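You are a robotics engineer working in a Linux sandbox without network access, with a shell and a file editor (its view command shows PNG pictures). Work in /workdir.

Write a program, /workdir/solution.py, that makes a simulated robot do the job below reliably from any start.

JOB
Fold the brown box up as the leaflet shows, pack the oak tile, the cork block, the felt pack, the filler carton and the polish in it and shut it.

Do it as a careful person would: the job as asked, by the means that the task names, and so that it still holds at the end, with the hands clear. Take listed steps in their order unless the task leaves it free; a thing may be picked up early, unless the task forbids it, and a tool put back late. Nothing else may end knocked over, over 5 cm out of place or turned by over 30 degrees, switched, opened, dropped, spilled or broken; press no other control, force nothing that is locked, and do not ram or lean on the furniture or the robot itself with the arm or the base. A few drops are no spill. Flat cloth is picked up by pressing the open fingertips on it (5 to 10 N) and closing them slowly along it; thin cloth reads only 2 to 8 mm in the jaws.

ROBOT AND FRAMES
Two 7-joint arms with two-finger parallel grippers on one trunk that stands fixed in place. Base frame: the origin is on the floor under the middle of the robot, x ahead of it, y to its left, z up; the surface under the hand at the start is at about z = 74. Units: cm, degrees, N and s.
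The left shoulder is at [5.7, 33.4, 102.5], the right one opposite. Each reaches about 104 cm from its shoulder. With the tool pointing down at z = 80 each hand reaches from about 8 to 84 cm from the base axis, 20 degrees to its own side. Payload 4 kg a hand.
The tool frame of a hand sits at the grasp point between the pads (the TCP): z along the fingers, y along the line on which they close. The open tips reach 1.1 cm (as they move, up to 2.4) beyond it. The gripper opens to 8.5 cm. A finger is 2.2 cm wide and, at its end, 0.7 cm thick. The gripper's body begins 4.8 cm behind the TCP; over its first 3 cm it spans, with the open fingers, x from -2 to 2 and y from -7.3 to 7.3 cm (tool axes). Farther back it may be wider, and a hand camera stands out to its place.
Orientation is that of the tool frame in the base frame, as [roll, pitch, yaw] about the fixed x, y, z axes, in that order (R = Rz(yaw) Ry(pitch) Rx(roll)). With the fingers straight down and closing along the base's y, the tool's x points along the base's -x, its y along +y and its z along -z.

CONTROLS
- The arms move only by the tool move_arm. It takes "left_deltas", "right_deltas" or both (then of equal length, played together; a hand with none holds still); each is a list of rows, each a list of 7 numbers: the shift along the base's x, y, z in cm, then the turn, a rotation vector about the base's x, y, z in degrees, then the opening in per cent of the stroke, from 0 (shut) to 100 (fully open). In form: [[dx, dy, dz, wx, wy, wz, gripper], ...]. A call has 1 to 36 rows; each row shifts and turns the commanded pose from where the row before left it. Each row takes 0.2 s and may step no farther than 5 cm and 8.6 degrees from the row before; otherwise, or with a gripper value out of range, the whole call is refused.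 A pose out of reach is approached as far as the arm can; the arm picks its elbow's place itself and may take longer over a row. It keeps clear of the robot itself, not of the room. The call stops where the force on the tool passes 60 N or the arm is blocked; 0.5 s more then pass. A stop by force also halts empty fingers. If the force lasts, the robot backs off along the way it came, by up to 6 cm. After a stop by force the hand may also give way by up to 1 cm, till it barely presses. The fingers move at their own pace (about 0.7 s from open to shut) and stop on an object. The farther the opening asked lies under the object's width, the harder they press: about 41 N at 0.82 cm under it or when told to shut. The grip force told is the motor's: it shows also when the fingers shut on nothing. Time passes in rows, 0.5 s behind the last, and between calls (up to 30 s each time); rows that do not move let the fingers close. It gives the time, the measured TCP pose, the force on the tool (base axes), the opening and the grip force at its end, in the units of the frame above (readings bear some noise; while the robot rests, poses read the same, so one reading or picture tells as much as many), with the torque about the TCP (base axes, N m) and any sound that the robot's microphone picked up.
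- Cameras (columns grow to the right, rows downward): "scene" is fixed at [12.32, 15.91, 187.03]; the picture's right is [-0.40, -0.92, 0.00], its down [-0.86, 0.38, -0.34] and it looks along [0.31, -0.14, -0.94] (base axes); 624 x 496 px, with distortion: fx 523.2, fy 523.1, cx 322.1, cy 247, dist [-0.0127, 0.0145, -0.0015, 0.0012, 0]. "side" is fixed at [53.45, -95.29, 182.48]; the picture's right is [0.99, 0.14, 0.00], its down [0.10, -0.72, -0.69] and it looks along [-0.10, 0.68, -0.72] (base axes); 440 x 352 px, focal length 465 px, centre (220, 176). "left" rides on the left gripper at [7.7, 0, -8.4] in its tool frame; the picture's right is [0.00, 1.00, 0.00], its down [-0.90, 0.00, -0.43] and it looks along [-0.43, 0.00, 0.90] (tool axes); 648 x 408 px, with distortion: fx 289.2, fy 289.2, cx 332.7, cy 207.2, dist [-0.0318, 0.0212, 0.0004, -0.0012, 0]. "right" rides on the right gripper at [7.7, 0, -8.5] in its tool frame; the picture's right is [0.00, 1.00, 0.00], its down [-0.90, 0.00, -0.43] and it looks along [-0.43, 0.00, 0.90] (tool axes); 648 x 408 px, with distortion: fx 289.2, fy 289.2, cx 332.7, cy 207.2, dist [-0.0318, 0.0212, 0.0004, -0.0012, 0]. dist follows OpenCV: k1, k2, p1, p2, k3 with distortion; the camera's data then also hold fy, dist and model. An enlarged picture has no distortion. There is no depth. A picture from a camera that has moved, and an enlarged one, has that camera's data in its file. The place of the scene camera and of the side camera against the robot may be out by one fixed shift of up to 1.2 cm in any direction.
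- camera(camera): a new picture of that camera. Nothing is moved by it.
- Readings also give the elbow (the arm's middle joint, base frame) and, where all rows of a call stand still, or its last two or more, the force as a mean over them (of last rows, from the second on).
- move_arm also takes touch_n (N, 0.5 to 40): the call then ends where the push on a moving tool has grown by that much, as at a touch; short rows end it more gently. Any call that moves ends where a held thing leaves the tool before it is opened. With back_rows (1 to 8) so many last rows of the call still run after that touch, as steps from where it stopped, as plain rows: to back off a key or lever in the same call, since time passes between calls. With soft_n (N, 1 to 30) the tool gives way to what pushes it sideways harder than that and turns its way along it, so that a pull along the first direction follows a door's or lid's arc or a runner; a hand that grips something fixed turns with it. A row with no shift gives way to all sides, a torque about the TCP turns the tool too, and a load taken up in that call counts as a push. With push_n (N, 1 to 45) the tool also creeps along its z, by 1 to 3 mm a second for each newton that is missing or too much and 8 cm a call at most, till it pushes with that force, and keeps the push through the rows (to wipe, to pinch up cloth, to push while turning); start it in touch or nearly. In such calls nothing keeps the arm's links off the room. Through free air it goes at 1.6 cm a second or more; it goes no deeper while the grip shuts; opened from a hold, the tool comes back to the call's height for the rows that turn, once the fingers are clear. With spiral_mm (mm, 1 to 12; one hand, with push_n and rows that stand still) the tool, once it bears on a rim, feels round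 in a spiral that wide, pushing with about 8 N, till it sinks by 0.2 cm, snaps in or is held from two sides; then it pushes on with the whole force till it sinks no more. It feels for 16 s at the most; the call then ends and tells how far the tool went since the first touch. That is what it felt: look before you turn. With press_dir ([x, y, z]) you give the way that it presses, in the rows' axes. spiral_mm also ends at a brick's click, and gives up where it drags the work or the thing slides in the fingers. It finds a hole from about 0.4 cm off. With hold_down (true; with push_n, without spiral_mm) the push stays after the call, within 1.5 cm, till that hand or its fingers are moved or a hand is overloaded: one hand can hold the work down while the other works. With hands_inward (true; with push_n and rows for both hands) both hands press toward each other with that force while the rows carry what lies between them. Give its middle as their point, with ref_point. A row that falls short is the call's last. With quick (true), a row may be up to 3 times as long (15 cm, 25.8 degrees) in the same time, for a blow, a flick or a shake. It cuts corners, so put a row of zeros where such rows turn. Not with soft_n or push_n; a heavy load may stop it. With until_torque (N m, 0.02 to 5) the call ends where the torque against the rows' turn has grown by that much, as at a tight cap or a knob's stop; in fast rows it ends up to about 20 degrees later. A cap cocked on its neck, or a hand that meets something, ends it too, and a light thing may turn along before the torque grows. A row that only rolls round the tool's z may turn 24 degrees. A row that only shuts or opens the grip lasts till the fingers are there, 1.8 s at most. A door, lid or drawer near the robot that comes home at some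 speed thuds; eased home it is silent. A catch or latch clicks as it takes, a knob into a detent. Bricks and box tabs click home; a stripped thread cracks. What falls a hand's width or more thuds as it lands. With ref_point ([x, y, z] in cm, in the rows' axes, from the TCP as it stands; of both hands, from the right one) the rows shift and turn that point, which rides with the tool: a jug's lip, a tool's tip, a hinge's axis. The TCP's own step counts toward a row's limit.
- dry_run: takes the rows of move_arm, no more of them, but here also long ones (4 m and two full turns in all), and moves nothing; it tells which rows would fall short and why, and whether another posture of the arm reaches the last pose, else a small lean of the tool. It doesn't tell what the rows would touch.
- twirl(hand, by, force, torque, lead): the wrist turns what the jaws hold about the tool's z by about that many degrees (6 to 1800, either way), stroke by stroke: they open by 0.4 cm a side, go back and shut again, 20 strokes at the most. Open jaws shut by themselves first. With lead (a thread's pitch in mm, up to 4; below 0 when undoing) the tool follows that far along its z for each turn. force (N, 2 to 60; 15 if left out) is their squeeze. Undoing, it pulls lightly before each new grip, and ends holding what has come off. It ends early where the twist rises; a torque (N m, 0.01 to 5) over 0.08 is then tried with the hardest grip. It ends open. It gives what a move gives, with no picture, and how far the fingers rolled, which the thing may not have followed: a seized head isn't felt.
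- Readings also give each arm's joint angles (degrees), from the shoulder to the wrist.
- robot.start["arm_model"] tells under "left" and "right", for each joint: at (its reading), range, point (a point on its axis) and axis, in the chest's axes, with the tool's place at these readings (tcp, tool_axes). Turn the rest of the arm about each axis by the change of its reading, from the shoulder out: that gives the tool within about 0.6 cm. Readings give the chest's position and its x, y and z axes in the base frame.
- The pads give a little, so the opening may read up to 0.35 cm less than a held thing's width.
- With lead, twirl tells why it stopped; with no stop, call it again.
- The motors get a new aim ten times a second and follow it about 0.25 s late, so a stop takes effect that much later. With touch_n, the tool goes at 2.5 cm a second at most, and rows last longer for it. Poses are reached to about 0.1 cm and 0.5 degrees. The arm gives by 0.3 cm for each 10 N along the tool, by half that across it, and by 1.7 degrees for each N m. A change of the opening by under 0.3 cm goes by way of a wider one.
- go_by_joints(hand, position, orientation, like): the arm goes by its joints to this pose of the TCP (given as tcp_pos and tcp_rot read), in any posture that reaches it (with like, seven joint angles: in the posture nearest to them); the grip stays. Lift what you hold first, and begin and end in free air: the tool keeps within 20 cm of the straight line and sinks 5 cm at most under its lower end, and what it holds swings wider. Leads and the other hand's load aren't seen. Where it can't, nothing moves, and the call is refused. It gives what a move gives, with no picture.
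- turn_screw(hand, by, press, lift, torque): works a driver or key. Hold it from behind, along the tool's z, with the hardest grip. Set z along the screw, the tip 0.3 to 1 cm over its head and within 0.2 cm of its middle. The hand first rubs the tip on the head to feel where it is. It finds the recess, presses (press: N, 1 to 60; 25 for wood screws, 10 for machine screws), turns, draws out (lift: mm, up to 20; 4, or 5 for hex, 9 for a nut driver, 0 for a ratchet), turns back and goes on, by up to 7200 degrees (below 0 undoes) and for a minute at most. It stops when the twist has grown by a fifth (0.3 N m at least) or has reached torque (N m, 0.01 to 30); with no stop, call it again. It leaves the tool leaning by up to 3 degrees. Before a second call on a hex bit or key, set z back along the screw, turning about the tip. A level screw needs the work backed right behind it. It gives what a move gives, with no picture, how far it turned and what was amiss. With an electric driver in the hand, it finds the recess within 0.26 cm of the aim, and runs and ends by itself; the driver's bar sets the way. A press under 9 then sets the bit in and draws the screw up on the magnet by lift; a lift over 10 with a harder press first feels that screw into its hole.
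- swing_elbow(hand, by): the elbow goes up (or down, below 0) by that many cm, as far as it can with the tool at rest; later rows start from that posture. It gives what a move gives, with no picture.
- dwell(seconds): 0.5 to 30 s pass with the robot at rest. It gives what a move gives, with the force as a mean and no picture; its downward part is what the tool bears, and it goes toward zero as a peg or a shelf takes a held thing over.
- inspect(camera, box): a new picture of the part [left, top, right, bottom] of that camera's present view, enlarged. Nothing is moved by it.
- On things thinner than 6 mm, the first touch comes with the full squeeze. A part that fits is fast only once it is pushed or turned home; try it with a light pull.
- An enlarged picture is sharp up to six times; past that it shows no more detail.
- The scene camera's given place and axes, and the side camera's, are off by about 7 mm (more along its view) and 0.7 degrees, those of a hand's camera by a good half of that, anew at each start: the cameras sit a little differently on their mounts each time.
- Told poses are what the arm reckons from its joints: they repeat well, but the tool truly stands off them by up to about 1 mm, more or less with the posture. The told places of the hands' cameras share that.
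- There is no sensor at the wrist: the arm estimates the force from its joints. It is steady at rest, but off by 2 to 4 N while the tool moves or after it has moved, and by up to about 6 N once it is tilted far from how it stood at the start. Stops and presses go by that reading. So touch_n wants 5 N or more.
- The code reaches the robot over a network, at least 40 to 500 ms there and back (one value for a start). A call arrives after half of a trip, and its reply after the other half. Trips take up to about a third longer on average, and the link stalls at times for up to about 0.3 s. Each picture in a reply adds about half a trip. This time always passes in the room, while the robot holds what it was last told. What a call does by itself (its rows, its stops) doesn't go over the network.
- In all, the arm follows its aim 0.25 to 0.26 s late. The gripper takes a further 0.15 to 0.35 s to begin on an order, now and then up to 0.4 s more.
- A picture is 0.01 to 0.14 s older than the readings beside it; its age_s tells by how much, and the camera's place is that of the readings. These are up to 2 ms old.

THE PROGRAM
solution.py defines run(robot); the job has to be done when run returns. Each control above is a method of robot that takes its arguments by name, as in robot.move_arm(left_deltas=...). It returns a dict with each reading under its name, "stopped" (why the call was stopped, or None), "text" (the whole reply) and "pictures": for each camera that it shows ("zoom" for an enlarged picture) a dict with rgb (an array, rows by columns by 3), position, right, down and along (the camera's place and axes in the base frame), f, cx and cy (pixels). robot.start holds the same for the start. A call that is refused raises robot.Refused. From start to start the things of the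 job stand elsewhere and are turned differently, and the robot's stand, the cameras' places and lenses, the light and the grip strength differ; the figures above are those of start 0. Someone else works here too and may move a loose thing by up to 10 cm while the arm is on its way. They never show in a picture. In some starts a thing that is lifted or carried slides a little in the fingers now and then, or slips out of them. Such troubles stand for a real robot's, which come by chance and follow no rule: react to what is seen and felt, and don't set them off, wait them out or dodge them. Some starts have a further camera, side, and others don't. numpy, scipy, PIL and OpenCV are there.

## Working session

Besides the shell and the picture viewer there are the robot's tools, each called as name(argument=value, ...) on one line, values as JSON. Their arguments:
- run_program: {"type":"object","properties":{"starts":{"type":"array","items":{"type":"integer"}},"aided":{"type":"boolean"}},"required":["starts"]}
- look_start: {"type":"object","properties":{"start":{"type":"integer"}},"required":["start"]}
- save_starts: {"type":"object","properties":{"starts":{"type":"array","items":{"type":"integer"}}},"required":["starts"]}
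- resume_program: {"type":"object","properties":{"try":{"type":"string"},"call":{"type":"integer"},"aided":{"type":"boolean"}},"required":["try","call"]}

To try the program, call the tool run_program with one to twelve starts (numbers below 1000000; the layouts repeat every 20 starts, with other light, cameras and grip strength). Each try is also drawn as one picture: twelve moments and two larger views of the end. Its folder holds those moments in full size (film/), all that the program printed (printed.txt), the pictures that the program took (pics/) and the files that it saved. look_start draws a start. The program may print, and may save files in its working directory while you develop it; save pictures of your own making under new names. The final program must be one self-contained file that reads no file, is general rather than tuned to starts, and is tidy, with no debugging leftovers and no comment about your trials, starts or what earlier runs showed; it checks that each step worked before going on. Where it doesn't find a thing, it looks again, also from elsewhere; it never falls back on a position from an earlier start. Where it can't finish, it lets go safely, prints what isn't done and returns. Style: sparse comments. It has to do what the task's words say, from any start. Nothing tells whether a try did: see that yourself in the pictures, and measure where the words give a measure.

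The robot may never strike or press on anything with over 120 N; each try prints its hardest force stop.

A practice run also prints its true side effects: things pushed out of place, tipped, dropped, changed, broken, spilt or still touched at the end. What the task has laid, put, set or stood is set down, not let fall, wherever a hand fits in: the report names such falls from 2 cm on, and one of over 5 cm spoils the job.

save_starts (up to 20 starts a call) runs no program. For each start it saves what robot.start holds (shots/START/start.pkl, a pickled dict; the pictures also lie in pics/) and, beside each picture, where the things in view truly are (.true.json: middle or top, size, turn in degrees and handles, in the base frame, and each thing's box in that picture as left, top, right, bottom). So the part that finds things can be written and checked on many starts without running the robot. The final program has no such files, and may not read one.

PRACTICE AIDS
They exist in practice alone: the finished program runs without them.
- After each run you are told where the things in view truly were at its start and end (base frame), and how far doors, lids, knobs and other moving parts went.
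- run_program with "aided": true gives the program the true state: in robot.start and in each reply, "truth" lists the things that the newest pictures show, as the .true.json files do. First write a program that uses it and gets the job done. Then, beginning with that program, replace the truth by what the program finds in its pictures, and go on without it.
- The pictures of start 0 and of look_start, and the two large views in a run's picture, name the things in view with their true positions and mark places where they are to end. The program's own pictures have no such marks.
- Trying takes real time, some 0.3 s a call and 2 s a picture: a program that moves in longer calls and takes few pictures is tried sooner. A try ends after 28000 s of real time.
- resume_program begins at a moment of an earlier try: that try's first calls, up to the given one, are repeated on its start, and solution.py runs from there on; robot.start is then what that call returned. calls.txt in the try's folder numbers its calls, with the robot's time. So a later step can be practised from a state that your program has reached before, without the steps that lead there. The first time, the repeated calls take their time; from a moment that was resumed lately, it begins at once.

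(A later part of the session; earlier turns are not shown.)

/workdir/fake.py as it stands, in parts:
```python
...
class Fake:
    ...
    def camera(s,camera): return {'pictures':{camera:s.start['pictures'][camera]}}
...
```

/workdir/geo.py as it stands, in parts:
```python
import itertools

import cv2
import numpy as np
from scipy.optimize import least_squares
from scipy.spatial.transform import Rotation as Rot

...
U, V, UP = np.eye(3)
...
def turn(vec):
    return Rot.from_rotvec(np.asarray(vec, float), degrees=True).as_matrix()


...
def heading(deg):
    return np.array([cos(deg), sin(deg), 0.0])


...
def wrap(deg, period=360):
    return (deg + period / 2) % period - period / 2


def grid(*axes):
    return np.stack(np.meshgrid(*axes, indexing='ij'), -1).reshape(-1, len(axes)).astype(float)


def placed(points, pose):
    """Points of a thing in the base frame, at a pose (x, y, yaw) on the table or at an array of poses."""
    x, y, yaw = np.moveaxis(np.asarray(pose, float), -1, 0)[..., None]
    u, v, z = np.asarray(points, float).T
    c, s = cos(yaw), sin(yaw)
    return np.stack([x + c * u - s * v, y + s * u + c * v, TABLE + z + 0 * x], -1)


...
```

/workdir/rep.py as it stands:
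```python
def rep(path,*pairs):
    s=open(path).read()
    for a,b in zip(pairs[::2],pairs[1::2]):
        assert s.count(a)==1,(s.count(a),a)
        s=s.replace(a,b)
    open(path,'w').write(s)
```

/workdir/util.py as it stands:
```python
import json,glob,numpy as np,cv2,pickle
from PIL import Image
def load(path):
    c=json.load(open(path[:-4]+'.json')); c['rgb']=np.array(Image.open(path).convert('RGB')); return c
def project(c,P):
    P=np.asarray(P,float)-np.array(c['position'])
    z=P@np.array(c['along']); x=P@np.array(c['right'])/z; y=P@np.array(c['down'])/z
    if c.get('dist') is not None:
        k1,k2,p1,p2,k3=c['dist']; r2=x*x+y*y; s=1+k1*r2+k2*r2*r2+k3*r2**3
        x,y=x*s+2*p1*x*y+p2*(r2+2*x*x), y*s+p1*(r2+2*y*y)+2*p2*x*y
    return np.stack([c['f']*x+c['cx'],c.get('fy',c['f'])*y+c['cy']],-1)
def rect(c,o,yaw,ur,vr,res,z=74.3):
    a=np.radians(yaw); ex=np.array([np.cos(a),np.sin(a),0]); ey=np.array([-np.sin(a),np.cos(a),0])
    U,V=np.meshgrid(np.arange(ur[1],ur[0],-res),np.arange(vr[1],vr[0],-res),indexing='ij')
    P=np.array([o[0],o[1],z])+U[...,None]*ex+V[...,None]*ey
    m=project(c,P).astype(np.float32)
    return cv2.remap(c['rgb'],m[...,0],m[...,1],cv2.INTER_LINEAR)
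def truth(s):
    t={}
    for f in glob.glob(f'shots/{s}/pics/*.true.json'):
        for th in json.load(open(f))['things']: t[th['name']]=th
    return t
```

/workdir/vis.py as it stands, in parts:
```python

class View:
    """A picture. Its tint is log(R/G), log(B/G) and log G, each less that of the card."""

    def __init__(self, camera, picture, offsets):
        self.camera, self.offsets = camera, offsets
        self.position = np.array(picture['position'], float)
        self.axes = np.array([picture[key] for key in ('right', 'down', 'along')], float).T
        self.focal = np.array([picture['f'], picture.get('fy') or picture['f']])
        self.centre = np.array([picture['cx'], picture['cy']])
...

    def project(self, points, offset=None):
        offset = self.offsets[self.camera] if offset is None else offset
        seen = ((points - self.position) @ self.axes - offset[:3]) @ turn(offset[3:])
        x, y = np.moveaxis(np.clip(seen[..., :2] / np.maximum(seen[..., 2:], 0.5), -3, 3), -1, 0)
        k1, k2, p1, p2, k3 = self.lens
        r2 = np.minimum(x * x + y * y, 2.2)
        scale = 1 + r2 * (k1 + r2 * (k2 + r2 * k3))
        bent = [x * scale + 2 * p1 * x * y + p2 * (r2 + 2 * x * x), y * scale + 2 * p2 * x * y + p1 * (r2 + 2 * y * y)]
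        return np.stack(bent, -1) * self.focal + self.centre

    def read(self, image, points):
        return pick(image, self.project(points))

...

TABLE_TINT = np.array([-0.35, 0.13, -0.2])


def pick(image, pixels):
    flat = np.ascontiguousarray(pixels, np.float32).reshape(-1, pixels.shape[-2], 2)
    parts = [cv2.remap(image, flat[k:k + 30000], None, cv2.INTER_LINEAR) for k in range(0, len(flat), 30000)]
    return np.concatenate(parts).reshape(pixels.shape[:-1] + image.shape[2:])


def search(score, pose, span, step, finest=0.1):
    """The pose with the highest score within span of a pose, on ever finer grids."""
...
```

View /workdir/my/sc.png

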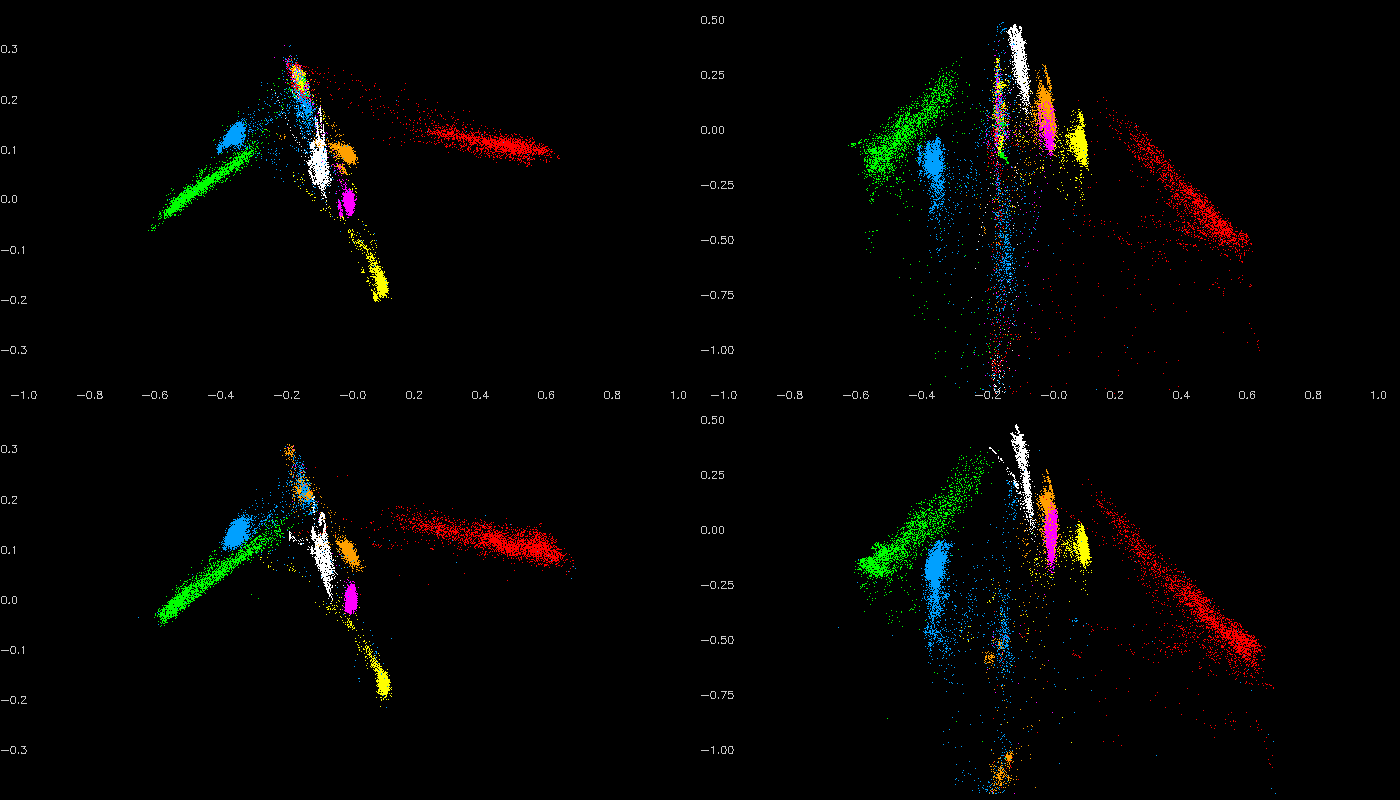

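```bash
cd /workdir && python3 - <<'E'
from rep import rep
s=open('geo.py').read()
s=s.replace("import itertools\n\nimport cv2","from functools import cached_property\n\nimport cv2").replace("from scipy.spatial.transform","from scipy.spatial import cKDTree\nfrom scipy.spatial.transform")
s=s.rstrip('\n')+'''


# The things to pack, in their order: length, width and height, and a place in the box (u, v, heading of the length).
SIZES = {'oak tile': (7.5, 4.4, 1.8), 'cork block': (6.8, 4.2, 1.9), 'felt pack': (5.4, 5.4, 1.8),
         'filler carton': (8.0, 3.0, 1.7), 'polish': (5.4, 5.4, 1.9)}
SLOTS = {'oak tile': (-4.4, 4.1, 0), 'cork block': (0.0, -3.4, 90), 'felt pack': (-5.55, -3.2, 0),
         'filler carton': (4.2, 4.5, 0), 'polish': (5.55, -3.2, 0)}
ROUND = 'polish'
LEAFLET = grid(np.linspace(0, 1, 16), np.linspace(-1, 1, 22)) @ [[15.7, 0, 25.5], [0, 21.5, 0]]


def top_rim(name, size, outset=0.0):
    """Points round a thing's top face, that far outside its edge."""
    if name == ROUND:
        ring = np.array([heading(a) for a in range(0, 360, 15)])
    else:
        ring = np.array([turn(a * UP) @ [1, s, 0] for a in (0, 90, 180, 270) for s in np.linspace(-0.85, 0.85, 6)])
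    return ring * (np.array(size) / 2 + outset) + size[2] * UP


'''
open('geo.py','w').write(s)
rep('vis.py',"class View:",'''# Tints run between two ends, as print or shade mixes in.
TINTS = {'oak tile': ((-0.02, 0.11, 0.2), (0.0, 0.08, -0.05)), 'cork block': ((0.09, -0.15, 0.05), (0.11, -0.18, -0.2)),
         'felt pack': ((-0.58, -0.04, -0.25), (-0.28, 0.11, 0.22)), 'filler carton': ((0.65, 0.09, -0.65), (0.2, 0.15, 0.0)),
         'polish': ((-0.11, 0.14, 0.45), (-0.07, 0.03, 0.1)), 'card': ((0.0, 0.0, 0.1), (0.03, -0.05, -1.2)),
         'table': ((-0.36, 0.14, -0.1), (-0.34, 0.08, -1.2)), 'grey': ((-0.15, 0.24, 0.3), (-0.15, 0.2, -2.0))}
TINT_SPREAD = np.array([0.04, 0.035, 0.2], np.float32)
TABLE_TINT = np.array([-0.35, 0.13, -0.2])


class View:''',
'''TABLE_TINT = np.array([-0.35, 0.13, -0.2])


def pick''','def pick',
'''    def project(self''','''    @cached_property
    def likeness(self):
        """For each of TINTS, how much each pixel looks like it rather than like the others, from 0 to 1."""
        nearness = {}
        for name, ends in TINTS.items():
            a, b = np.float32(ends) / TINT_SPREAD
            off = self.tint / TINT_SPREAD - a
            off -= np.clip(off @ (b - a) / ((b - a) @ (b - a)), 0, 1)[..., None] * (b - a)
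            nearness[name] = np.exp(-2 * np.linalg.norm(off, axis=2))
        total = sum(nearness.values()) + np.float32(0.001)
        return {name: near / total for name, near in nearness.items()}

    def project(self''')
open('vis.py','a').write('''

def locate_leaflet(views, box_pose):
    """The leaflet's pose: white paper above its foot, bare table before the foot and beside it."""
    paper = LEAFLET[::3] * [0.94, 0.96, 0.94] + [0.3, 0, 0.5]
    foot, before = grid([0.4], np.linspace(-20.5, 20.5, 40), [0.65]), grid([-0.6], np.linspace(-21, 21, 40), [0])
    beside = grid(np.linspace(0, 0.4, 8), [-1, 1]) @ [[15.7, 0, 25.5], [0, 22.5, 0]]

    def score(poses):
        return sum(weight * view.read(view.white, placed(points, poses)).mean(1) for view in views
                   for weight, points in ((1, paper), (1, foot), (-1, before), (-0.5, beside)))
    return search(score, np.append(placed([[24, 0, 0]], box_pose)[0, :2], box_pose[2]), (12, 21, 30), (1, 3, 3), 0.2)[0]


def locate_thing(view, name, size, pose, span):
    """A thing's pose within span cm of a pose, and a score up to 1. The height in size is that of its top over the table."""
    inner = np.vstack([top_rim(name, size, inset) for inset in (-0.15, -0.45, -1.0)])
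    outer = np.vstack([top_rim(name, size, outset) for outset in (0.15, 0.45)])
    around = top_rim(name, size, 1.2)
    own, ground = view.likeness[name], view.likeness['table'] + view.likeness['card']

    def score(poses, every=1):
        shares = [view.read(image, placed(points[::every], poses)).mean(1) for image, points in ((own, inner), (own, outer), (ground, around))]
        return (shares[0] - shares[1]) * np.minimum(1, 2 * shares[2])
    pose = search(lambda poses: score(poses, 5), pose, (span, span, 90 * (name != ROUND)), (1.2, 1.2, 30), 1.2)[0]
    return search(score, pose, (1.6, 1.6, 30 * (name != ROUND)), (0.4, 0.4, 6), 0.05)
''')
E
cat > my/t5.py <<'E'
import sys,time; sys.path.insert(0,'.')
exec(open('geo.py').read()+open('vis.py').read())
from util import truth,pickle,Image
np.set_printoptions(precision=1,suppress=True,linewidth=170)
RES=pickle.load(open('my/res.pkl','rb')); ims=[]; LEAF={}
for s in range(20):
    st=pickle.load(open(f'shots/{s}/start.pkl','rb')); T=truth(s); pose,off=RES[s]; t=time.time()
    views=[View(c,p,off) for c,p in st['pictures'].items() if c!='side']; out=''
    for n,size in SIZES.items():
        out+=' | '+n[:3]
        for v in views:
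            p,sc=locate_thing(v,n,size,np.array([55,0,0.]),60)
            if n not in T: out+=f' ?{sc:.2f}'; continue
            e=p[:2]-T[n]['centre'][:2]; ye=wrap(p[2]-T[n]['yaw']-90*(n=='oak tile'),90 if n=='felt pack' else 180)*(n!=ROUND)
            if np.linalg.norm(e)<2: out+=f' {v.camera[0]}{sc:.2f}:{np.linalg.norm(e):.1f},{ye:.0f}'
            elif sc>.25: out+=f' {v.camera[0]}FALSE{sc:.2f}'
    L=locate_leaflet(views,pose); LEAF[s]=L
    print(s,out,round(time.time()-t,1))
    im=st['pictures']['scene']['rgb'].copy(); v=views[0]
    for x,y in v.project(placed(LEAFLET,L)): cv2.circle(im,(int(x),int(y)),1,(255,0,0),-1)
    ims.append(cv2.resize(im[:260,130:520],None,fx=.8,fy=.8,interpolation=cv2.INTER_AREA))
pickle.dump(LEAF,open('my/leaf.pkl','wb'))
Image.fromarray(np.vstack([np.hstack(ims[k:k+5]) for k in range(0,20,5)])).save('my/m.png')
E
python3 my/t5.py
```

```text
0  | oak s0.71:0.7,-2 | cor s0.88:0.9,-1 l0.76:0.8,0 | fel s0.54:0.5,7 r0.75:0.3,-1 | fil s0.81:0.3,-1 r0.95:0.4,-1 | pol s0.86:0.4,0 r0.80:0.3,0 2.3
1  | oak s0.80:0.5,1 l0.80:0.6,1 | cor s0.84:0.5,0 l0.77:0.8,2 | fel s0.45:0.4,0 r0.81:0.1,1 | fil s0.66:0.2,0 r0.49:0.6,-14 | pol s0.84:0.2,0 r0.80:0.2,0 2.2
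2  | oak s0.80:0.6,1 l0.73:0.6,0 | cor sFALSE0.40 l0.70:1.1,-3 | fel s0.58:0.2,3 r0.77:0.2,-1 | fil s0.43:0.1,-3 r0.73:0.3,-0 l0.57:0.9,-20 | pol s0.83:0.3,0 r0.59:0.1,0 2.2
3  | oak s0.69:0.2,-3 lFALSE0.28 | cor s0.85:0.4,-2 l0.76:0.8,-6 | fel s0.60:0.7,-2 r0.67:0.6,0 | fil sFALSE0.27 r0.81:0.5,0 | pol s0.84:0.5,-0 r0.62:0.6,-0 2.2
4  | oak s0.85:0.4,0 l0.91:0.4,0 | cor s0.87:0.8,-1 l0.75:0.8,0 | fel s0.59:0.5,-2 r0.84:0.4,0 | fil s0.72:0.8,7 r0.87:0.6,1 | pol s0.80:0.4,0 r0.68:0.0,0 2.2
5  | oak sFALSE0.34 l0.73:0.2,-0 | cor l0.73:1.6,-3 | fel s0.61:0.4,-1 r0.95:0.4,0 | fil s0.67:0.3,3 r0.89:0.3,0 | pol s0.86:0.5,0 2.2
6  | oak sFALSE0.39 l0.66:0.5,-5 | cor s0.93:0.6,-1 l0.82:0.7,1 | fel s0.61:0.3,1 r0.83:0.0,-0 | fil r0.70:0.2,-4 | pol s0.75:0.1,-0 r0.80:0.1,-0 2.2
7  | oak s0.76:0.5,1 lFALSE0.30 | cor s0.78:0.8,0 rFALSE0.32 l0.50:1.6,-66 | fel s0.63:0.3,3 | fil s0.80:0.3,0 r0.91:0.3,0 | pol s0.81:0.2,-0 2.2
8  | oak s0.43:0.3,5 l0.78:0.5,-1 | cor s0.88:0.3,-1 rFALSE0.39 l0.81:0.8,1 | fel s0.41:0.8,2 r0.92:0.1,0 | fil s0.85:0.2,2 r0.91:0.0,-1 | pol s0.56:0.2,-0 r0.73:0.0,-0 2.3
9  | oak s0.79:0.3,0 l0.74:0.2,-0 | cor s0.91:0.6,0 l0.71:0.6,0 | fel r0.72:0.2,-3 | fil s0.58:0.4,1 r0.91:0.3,-1 | pol s0.82:0.3,0 r0.70:0.2,0 2.2
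10  | oak s0.81:0.2,-1 l0.39:1.0,-37 | cor s0.92:0.4,0 l0.73:0.5,0 | fel s0.56:0.6,1 r0.73:0.7,0 | fil s0.83:0.6,1 r0.80:0.6,-0 l0.69:0.6,2 | pol s0.84:0.6,-0 r0.77:0.7,-0 2.3
11  | oak s0.76:0.2,-0 l0.81:0.2,1 | cor s0.66:0.2,-1 rFALSE0.26 l0.80:0.5,0 | fel s0.51:0.1,2 r0.82:0.2,0 l0.63:0.2,1 | fil s0.73:0.2,0 r0.93:0.1,-1 | pol s0.80:0.3,0 r0.58:0.4,0 2.2
12  | oak s0.80:0.1,-1 l0.83:0.2,1 | cor s0.77:0.1,-3 rFALSE0.29 l0.54:0.5,-54 | fel r0.66:0.5,-3 | fil s0.78:0.4,-0 r0.80:0.6,0 | pol s0.82:0.5,0 r0.73:0.7,0 2.3
13  | oak s0.77:0.8,-0 | cor s0.81:0.6,-0 l0.87:0.9,-1 | fel s0.56:0.9,-5 r0.80:0.4,0 | fil s0.69:0.5,-2 r0.76:0.6,0 l0.41:0.3,-5 | pol s0.87:0.2,-0 r0.64:0.5,-0 2.3
14  | oak s0.78:0.1,0 l0.78:0.4,0 | cor s0.88:0.1,-0 l0.71:0.4,1 | fel s0.61:0.3,-0 r0.43:0.9,1 | fil s0.80:0.3,-0 r0.91:0.4,0 | pol s0.77:0.3,-0 rFALSE0.26 lFALSE0.25 2.3
15  | oak s0.76:0.5,1 l0.26:1.9,29 | cor s0.46:0.3,2 l0.79:0.6,-1 | fel s0.49:0.4,-2 r0.84:0.5,-1 | fil s0.69:0.6,1 r0.85:0.7,-1 | pol s0.48:0.4,0 r0.73:0.5,0 2.2
16  | oak s0.79:0.0,-0 lFALSE0.27 | cor s0.84:0.3,2 l0.91:0.4,1 | fel s0.51:0.2,1 r0.68:0.3,-1 lFALSE0.56 | fil r0.88:0.5,-1 lFALSE0.38 | pol s0.61:0.4,0 r0.50:0.7,0 2.2
17  | oak s0.82:0.3,0 l0.75:0.2,1 | cor s0.81:0.6,-2 l0.67:0.4,0 | fel s0.65:0.6,-1 r0.76:0.7,-1 | fil s0.82:0.5,-0 r0.77:0.7,0 | pol s0.80:0.4,0 r0.75:0.4,0 2.3
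18  | oak s0.80:0.3,-0 l0.85:0.2,-2 | cor rFALSE0.37 l0.91:0.5,0 | fel s0.53:0.2,7 r0.75:0.2,-0 | fil s0.80:0.3,0 r0.79:0.3,0 | pol s0.86:0.2,-0 r0.78:0.4,-0 2.1
19  | oak s0.80:0.5,0 l0.45:1.0,0 | cor s0.88:1.0,1 | fel s0.64:0.2,0 r0.66:0.2,3 | fil s0.80:0.1,0 r0.86:0.1,0 | pol s0.84:0.1,-0 r0.78:0.2,-0 2.1
```

View /workdir/my/m.png

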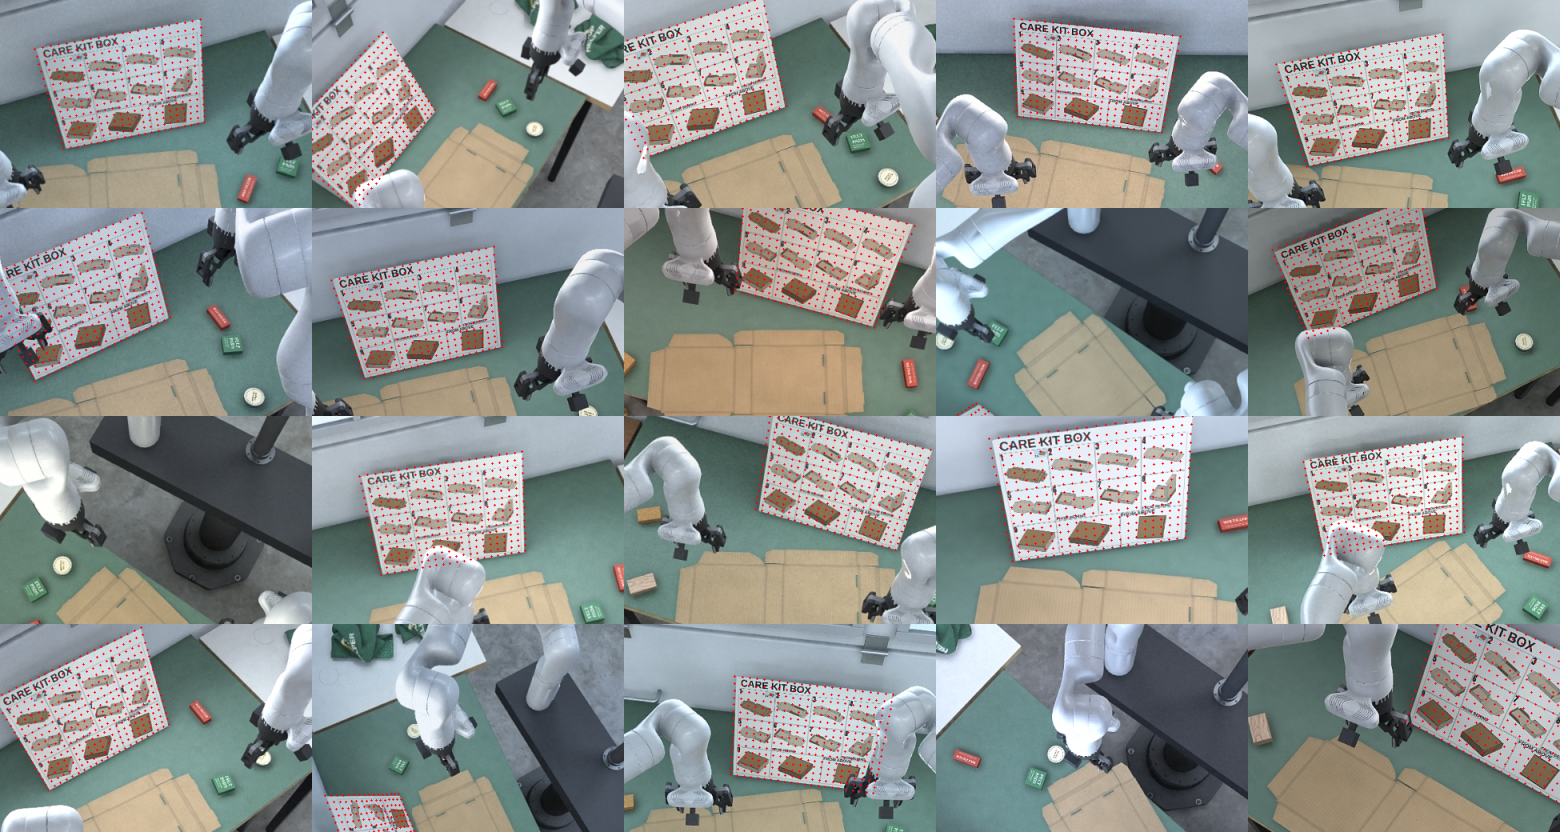

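```bash
cd /workdir && python3 - <<'E'
s=open('vis.py').read()
i=s.index('def locate_thing')
s=s[:i]+'''def locate_thing(view, name, size, pose, span, level=0.0):
    """The pose of a thing that lies at that level within span cm of a pose, and a score up to 1."""
    inner = np.vstack([top_rim(name, size, inset) for inset in (-0.15, -0.45, -1.0)]) + level * UP
    outer = np.vstack([top_rim(name, size, outset) for outset in (0.15, 0.45, 1.0)]) + level * UP
    ground = view.likeness['table'] + view.likeness['card']

    def score(poses, every=1):
        around = np.maximum(*[view.read(ground, placed(outer[::every] - drop * UP, poses)) for drop in (0, size[2])])
        return view.read(view.likeness[name], placed(inner[::every], poses)).mean(1) * (1.5 * around.mean(1) - 0.5)
    pose = search(lambda poses: score(poses, 5), pose, (span, span, 90 * (name != ROUND)), (1.2, 1.2, 30), 1.2)[0]
    pose = search(lambda poses: score(poses, 2), pose, (2.4, 2.4, 90 * (name != ROUND)), (0.6, 0.6, 10), 0.6)[0]
    return search(score, pose, (0.6, 0.6, 9 * (name != ROUND)), (0.2, 0.2, 3), 0.05)
'''
open('vis.py','w').write(s)
E
python3 my/t5.py
```

```text
0  | oak | cor s0.70:0.9,1 lFALSE0.43 | fel s0.65:0.5,-1 r0.95:0.3,0 | fil s0.43:0.3,0 r0.57:0.3,-2 | pol s0.74:0.4,0 r0.68:0.3,0 2.8
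1  | oak s0.49:0.3,-2 l0.54:0.4,13 | cor s0.61:0.7,0 rFALSE0.26 l0.82:0.7,0 | fel s0.67:0.2,-0 r0.92:0.2,0 | fil s0.36:0.8,-15 r0.35:0.8,-28 | pol s0.70:0.2,0 r0.77:0.2,0 2.7
2  | oak s0.69:0.4,-1 l0.73:0.4,0 | cor sFALSE0.32 l0.73:0.9,2 | fel s0.87:0.3,0 r0.96:0.2,-1 | fil sFALSE0.31 r0.63:0.4,0 l0.47:0.9,-24 | pol s0.76:0.3,0 r0.55:0.3,0 2.9
3  | oak s0.43:0.6,12 lFALSE0.25 | cor s0.62:0.5,-1 l0.80:0.8,-1 | fel s0.77:0.6,-1 r0.89:0.5,0 | fil r0.46:0.2,3 | pol s0.76:0.6,-0 r0.33:0.7,0 2.9
4  | oak s0.70:0.3,2 l0.58:0.3,-1 | cor s0.72:0.8,-2 l0.87:0.8,0 | fel s0.85:0.5,-0 r0.96:0.3,-2 | fil s0.38:0.9,3 r0.78:0.5,0 | pol s0.73:0.4,0 r0.66:0.0,0 2.9
5  | oak sFALSE0.25 l0.73:0.4,0 | cor l0.41:1.9,-23 | fel s0.85:0.4,-0 r0.95:0.4,0 | fil s0.40:0.2,-7 r0.60:0.4,0 | pol s0.79:0.5,0 2.9
6  | oak l0.39:0.6,0 | cor s0.73:0.6,-1 l0.79:0.7,-1 | fel s0.83:0.3,-2 r0.94:0.2,-1 | fil r0.44:0.3,-11 | pol s0.51:0.3,-0 r0.77:0.2,-0 3.0
7  | oak s0.55:0.4,-1 | cor s0.65:0.9,-0 rFALSE0.34 l0.40:1.3,-79 | fel s0.83:0.2,2 | fil s0.44:0.5,1 r0.65:0.4,1 | pol s0.75:0.2,-0 3.0
8  | oak s0.18:0.6,3 l0.53:0.2,0 | cor s0.70:0.3,-1 rFALSE0.45 l0.72:0.8,0 | fel r0.91:0.0,0 | fil s0.47:0.3,-6 r0.53:0.1,-2 | pol sFALSE0.26 r0.67:0.3,-0 2.8
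9  | oak s0.49:0.2,2 l0.79:0.1,0 | cor s0.65:0.7,0 l0.68:0.7,-1 | fel r0.72:0.2,-1 | fil r0.54:0.4,2 | pol s0.77:0.2,0 r0.48:0.3,0 3.0
10  | oak s0.60:0.1,-1 lFALSE0.34 | cor s0.73:0.4,-0 l0.72:0.5,-1 | fel s0.79:0.6,-1 r0.82:0.7,1 | fil s0.42:0.9,1 r0.44:0.6,2 l0.53:0.8,8 | pol s0.76:0.6,-0 r0.68:0.7,-0 3.0
11  | oak s0.50:0.2,-0 l0.63:0.1,2 | cor s0.39:0.8,-31 l0.77:0.4,-2 | fel s0.79:0.2,0 r0.92:0.3,-0 l0.83:0.3,-0 | fil s0.48:0.6,1 r0.47:0.2,-3 | pol s0.72:0.2,0 r0.49:0.3,0 2.9
12  | oak s0.55:0.3,1 l0.86:0.3,0 | cor s0.50:0.2,-2 rFALSE0.46 l0.48:0.6,-57 | fel r0.73:0.6,3 | fil s0.33:0.4,9 r0.54:0.5,-2 | pol s0.74:0.7,0 r0.70:0.6,0 2.9
13  | oak s0.61:0.6,-1 lFALSE0.30 | cor s0.44:0.5,30 l0.77:0.9,-1 | fel s0.49:1.0,-7 r0.94:0.4,0 | fil s0.50:0.8,0 r0.46:0.4,-7 l0.43:1.4,-30 | pol s0.81:0.3,-0 r0.60:0.3,-0 2.9
14  | oak s0.53:0.2,1 l0.67:0.4,1 | cor s0.68:0.1,-1 l0.65:0.5,0 | fel s0.70:0.2,-0 | fil s0.38:0.2,5 r0.70:0.5,-0 | pol s0.70:0.4,-0 3.0
15  | oak s0.59:0.3,0 | cor l0.76:0.6,-1 | fel s0.72:0.5,-1 r0.93:0.5,-1 | fil s0.45:0.9,-1 r0.60:0.6,0 | pol r0.71:0.4,0 3.0
16  | oak s0.52:0.0,-2 | cor s0.64:0.3,0 l0.75:0.4,1 | fel s0.72:0.2,1 r0.92:0.3,-0 l0.46:1.5,-43 | fil r0.62:0.6,0 | pol s0.36:0.2,0 r0.47:0.2,0 2.9
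17  | oak s0.62:0.3,1 l0.71:0.2,1 | cor s0.68:0.6,-0 l0.71:0.4,1 | fel s0.85:0.6,0 r0.95:0.6,-0 | fil s0.47:0.7,6 r0.69:0.8,0 | pol s0.75:0.5,0 r0.71:0.5,0 2.9
18  | oak s0.60:0.3,-1 l0.53:0.0,-6 | cor rFALSE0.51 l0.80:0.6,-0 | fel s0.64:0.1,-4 r0.94:0.2,1 | fil s0.44:0.7,1 r0.54:0.3,-0 | pol s0.65:0.2,-0 r0.75:0.3,-0 2.9
19  | oak s0.62:0.3,-2 lFALSE0.31 | cor s0.76:0.9,5 | fel s0.53:0.5,29 r0.89:0.2,0 | fil s0.58:0.1,-0 r0.58:0.3,0 | pol s0.81:0.2,-0 r0.73:0.1,-0 3.0
```

```bash
cd /workdir && cat > my/t6.py <<'E'
import sys,time; sys.path.insert(0,'.')
exec(open('geo.py').read()+open('vis.py').read())
from util import truth,pickle,Image
RES=pickle.load(open('my/res.pkl','rb')); rows=[]
for s in (0,4,8,13):
    st=pickle.load(open(f'shots/{s}/start.pkl','rb')); T=truth(s); pose,off=RES[s]; row=[]
    for n,c in (('cork block','left'),('cork block','scene'),('oak tile','left'),('filler carton','right'),('polish','right')):
        v=View(c,st['pictures'][c],off); tp=np.array(T[n]['centre'][:2]+[T[n]['yaw']+90*(n=='oak tile')]); size=SIZES[n]
        G=grid(np.arange(-6,6,.08),np.arange(-6,6,.08),[size[2]]); P=placed(G,tp).reshape(150,150,3)
        a=v.read(st['pictures'][c]['rgb'],P).copy(); L=v.likeness
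        b=np.uint8(255*np.dstack([v.read(L[n],P),v.read(L['table'],P),v.read(L['card'],P)]))
        for p in top_rim(n,size): 
            for im in (a,b): cv2.circle(im,(int((p[1]+6)/.08),int((p[0]+6)/.08)),1,(255,255,255),-1)
        row+=[a,b]
    rows.append(np.hstack(row))
Image.fromarray(np.vstack(rows)).save('my/m.png')
E
python3 my/t6.py
```

```text
(no output)
```

View /workdir/my/m.png

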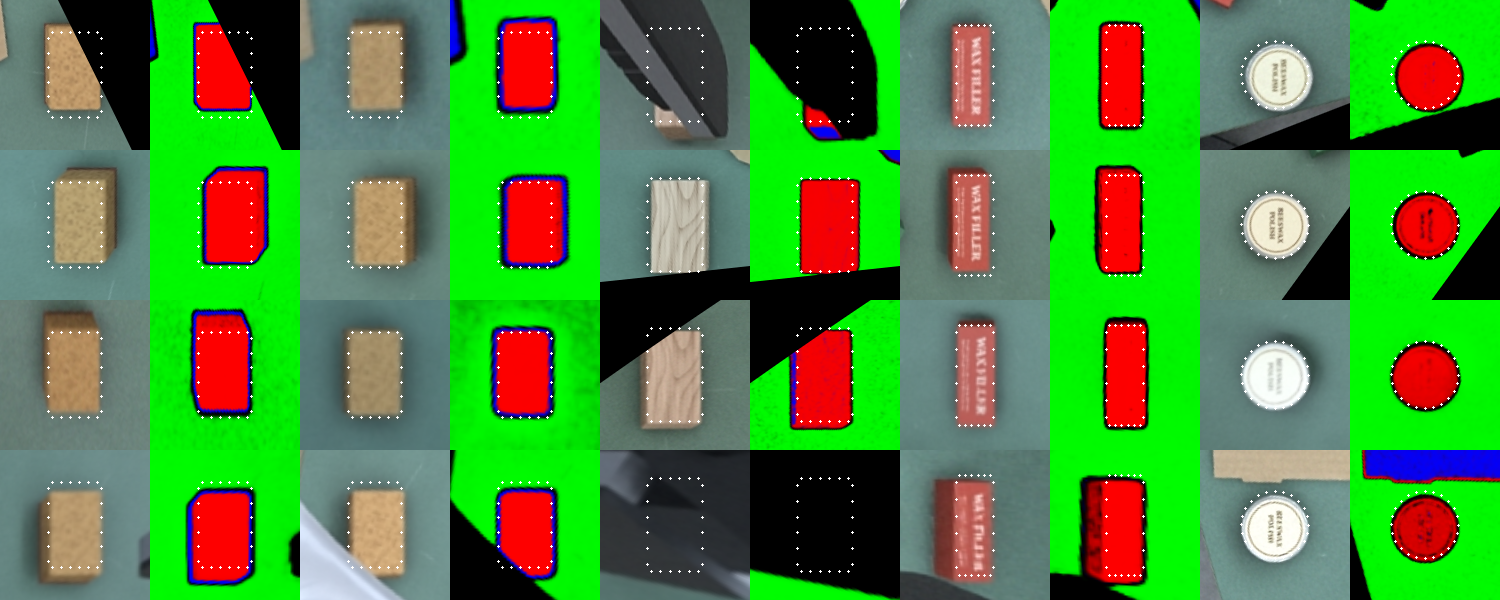

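```bash
cd /workdir && python3 - <<'E'
from rep import rep
rep('geo.py',"(6.8, 4.2, 1.9)","(6.3, 4.1, 1.9)")
s=open('vis.py').read()
i=s.index('def locate_thing')
s=s[:i]+'''def locate_thing(view, name, size, pose, span, level=0.0):
    """The pose of a thing that lies at that level within span cm of a pose, and a score up to 1."""
    inner = np.vstack([top_rim(name, size, inset) for inset in (-0.15, -0.45, -1.0)])
    outer = np.vstack([top_rim(name, size, outset) for outset in (0.15, 0.45)])
    around = top_rim(name, size, 1.2)
    own, ground = view.likeness[name], view.likeness['table'] + view.likeness['card']

    def score(poses, every=1):
        def read(image, points, height=level):
            return view.read(image, placed(points[::every] + height * UP, poses))
        spill = np.minimum(read(own, outer), read(own, outer, level - size[2]))
        return (read(own, inner).mean(1) - spill.mean(1)) * np.minimum(1, 2.5 * read(ground, around).mean(1))
    turns = name != ROUND
    pose = search(lambda poses: score(poses, 5), pose, (span, span, 90 * turns), (1.2, 1.2, 30), 1.2)[0]
    pose = search(lambda poses: score(poses, 2), pose, (2.4, 2.4, 90 * turns), (0.6, 0.6, 10), 0.6)[0]
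    return search(score, pose, (0.6, 0.6, 9 * turns), (0.2, 0.2, 3), 0.05)
'''
open('vis.py','w').write(s)
E
python3 my/t5.py | cut -c1-210
```

```text
0  | oak s0.79:0.6,-1 | cor s0.94:0.7,0 rFALSE0.46 l0.74:0.7,6 | fel s0.74:0.4,1 r0.97:0.4,0 | fil s0.93:0.4,-0 r0.98:0.3,0 | pol s0.87:0.3,0 r0.80:0.3,0 lFALSE0.27 2.9
1  | oak s0.87:0.4,1 l0.90:0.5,2 | cor s0.90:0.3,0 rFALSE0.29 l1.00:0.5,1 | fel s0.71:0.2,-1 r0.95:0.2,0 | fil s0.94:0.2,-0 r0.62:0.3,-2 | pol s0.86:0.1,0 r0.80:0.2,0 2.8
2  | oak s0.92:0.5,1 l0.93:0.5,1 | cor s0.57:1.2,-1 l0.98:0.7,0 | fel s0.89:0.3,-1 r0.97:0.2,-1 | fil sFALSE0.51 r0.99:0.3,0 l0.76:0.6,-21 | pol s0.83:0.3,0 r0.59:0.4,0 2.8
3  | oak s0.78:0.2,1 lFALSE0.29 | cor s0.96:0.5,-0 l0.98:0.6,-0 | fel s0.82:0.6,0 r0.97:0.5,0 | fil sFALSE0.28 r0.98:0.6,0 | pol s0.84:0.6,-0 r0.63:0.6,0 2.9
4  | oak s0.91:0.3,0 rFALSE0.32 l0.95:0.2,1 | cor s0.97:0.6,-1 rFALSE0.48 l1.00:0.6,0 | fel s0.88:0.5,-0 r0.98:0.4,-1 | fil s0.89:0.6,5 r0.99:0.4,0 | pol s0.80:0.4,0 r0.68:0.0,0 3.1
5  | oak s0.43:0.4,-8 rFALSE0.26 l0.89:0.3,0 | cor s0.16:1.0,54 l0.83:1.8,-18 | fel s0.87:0.4,-0 r0.96:0.4,0 | fil s0.95:0.4,-1 r0.99:0.4,0 | pol s0.86:0.5,0 2.9
6  | oak sFALSE0.47 l0.78:0.4,-7 | cor s0.98:0.4,0 rFALSE0.25 l0.99:0.5,-1 | fel s0.87:0.3,-2 r0.96:0.2,-0 | fil r0.98:0.3,-0 | pol s0.75:0.1,-0 r0.80:0.1,-0 3.0
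7  | oak s0.83:0.5,0 lFALSE0.34 | cor s0.94:0.6,-0 rFALSE0.46 l0.65:0.7,-2 | fel s0.86:0.3,-2 | fil s0.97:0.3,0 r0.99:0.3,0 | pol s0.81:0.2,-0 3.0
8  | oak s0.44:0.2,5 l0.85:0.3,1 | cor s0.95:0.3,-1 rFALSE0.61 l0.99:0.5,1 | fel s0.48:0.5,2 r0.93:0.0,0 | fil s0.96:0.1,-0 r0.98:0.1,-0 | pol s0.57:0.2,-0 r0.73:0.3,-0 lFALSE0.26 3.1
9  | oak s0.80:0.3,0 l0.93:0.2,-0 | cor s0.96:0.4,1 rFALSE0.48 l0.99:0.6,-1 | fel r0.90:0.2,-1 | fil s0.63:0.3,-1 r0.98:0.3,-0 | pol s0.83:0.3,0 r0.71:0.2,0 3.1
10  | oak s0.89:0.1,1 l0.58:0.2,-0 | cor s0.96:0.2,1 l0.98:0.4,-1 | fel s0.82:0.6,-1 r0.89:0.7,1 | fil s0.95:0.6,1 r0.98:0.7,1 l0.98:0.6,1 | pol s0.84:0.6,-0 r0.77:0.7,-0 3.3
11  | oak s0.81:0.2,-1 l0.90:0.2,1 | cor s0.75:0.2,-2 rFALSE0.40 l0.98:0.1,0 | fel s0.83:0.2,2 r0.94:0.3,0 l0.95:0.2,-0 | fil s0.96:0.1,1 r0.97:0.2,-0 | pol s0.80:0.2,0 r0.58:0.3,0 3.2
12  | oak s0.86:0.2,-1 l0.93:0.2,0 | cor s0.94:0.1,-0 rFALSE0.58 l0.70:0.5,-50 | fel r0.90:0.6,2 | fil s0.97:0.6,-0 r0.98:0.7,0 | pol s0.83:0.6,0 r0.73:0.7,0 lFALSE0.27 3.2
13  | oak s0.90:0.8,0 lFALSE0.41 | cor s0.90:0.5,1 rFALSE0.29 l0.99:0.6,0 | fel s0.73:0.5,2 r0.96:0.4,0 | fil s0.97:0.6,-1 r0.97:0.6,-1 l0.71:0.2,-4 | pol s0.87:0.3,-0 r0.64:0.3,-0 3.4
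14  | oak s0.83:0.2,1 l0.91:0.4,0 | cor s0.94:0.3,0 rFALSE0.38 l0.90:0.4,-0 | fel s0.74:0.2,-0 r0.47:0.9,1 | fil s0.90:0.3,1 r0.99:0.3,0 | pol s0.77:0.3,-0 rFALSE0.38 lFALSE0.35 3.4
15  | oak s0.89:0.4,0 l0.35:0.7,4 | cor s0.48:0.3,-0 rFALSE0.40 l0.99:0.4,0 | fel s0.77:0.3,2 r0.95:0.5,-2 | fil s0.94:0.4,-2 r0.97:0.6,-1 | pol s0.49:0.4,0 r0.73:0.4,0 3.3
16  | oak s0.83:0.0,0 rFALSE0.29 l0.38:0.2,-10 | cor s0.94:0.2,0 l0.99:0.2,0 | fel s0.75:0.2,0 r0.96:0.3,-0 l0.76:0.5,-4 | fil r0.96:0.4,-0 lFALSE0.42 | pol s0.64:0.3,0 r0.50:0.6,0 3.3
17  | oak s0.88:0.3,0 l0.93:0.2,1 | cor s0.97:0.5,-0 rFALSE0.37 l0.99:0.4,0 | fel s0.87:0.6,0 r0.96:0.6,-0 | fil s0.95:0.5,0 r0.99:0.7,1 | pol s0.80:0.4,0 r0.75:0.6,0 3.3
18  | oak s0.85:0.2,-0 l0.92:0.2,-1 | cor rFALSE0.63 l0.96:0.4,1 | fel s0.69:0.2,-0 r0.95:0.2,1 | fil s0.96:0.2,-0 r0.98:0.4,-0 | pol s0.86:0.2,-0 r0.78:0.3,-0 lFALSE0.28 3.2
19  | oak s0.88:0.4,1 rFALSE0.27 l0.52:0.7,2 | cor s0.97:0.6,1 rFALSE0.30 lFALSE0.25 | fel s0.81:0.2,1 r0.92:0.2,0 | fil s0.99:0.2,1 r0.99:0.2,0 | pol s0.84:0.1,-0 r0.78:0.2,-0 3.2
```

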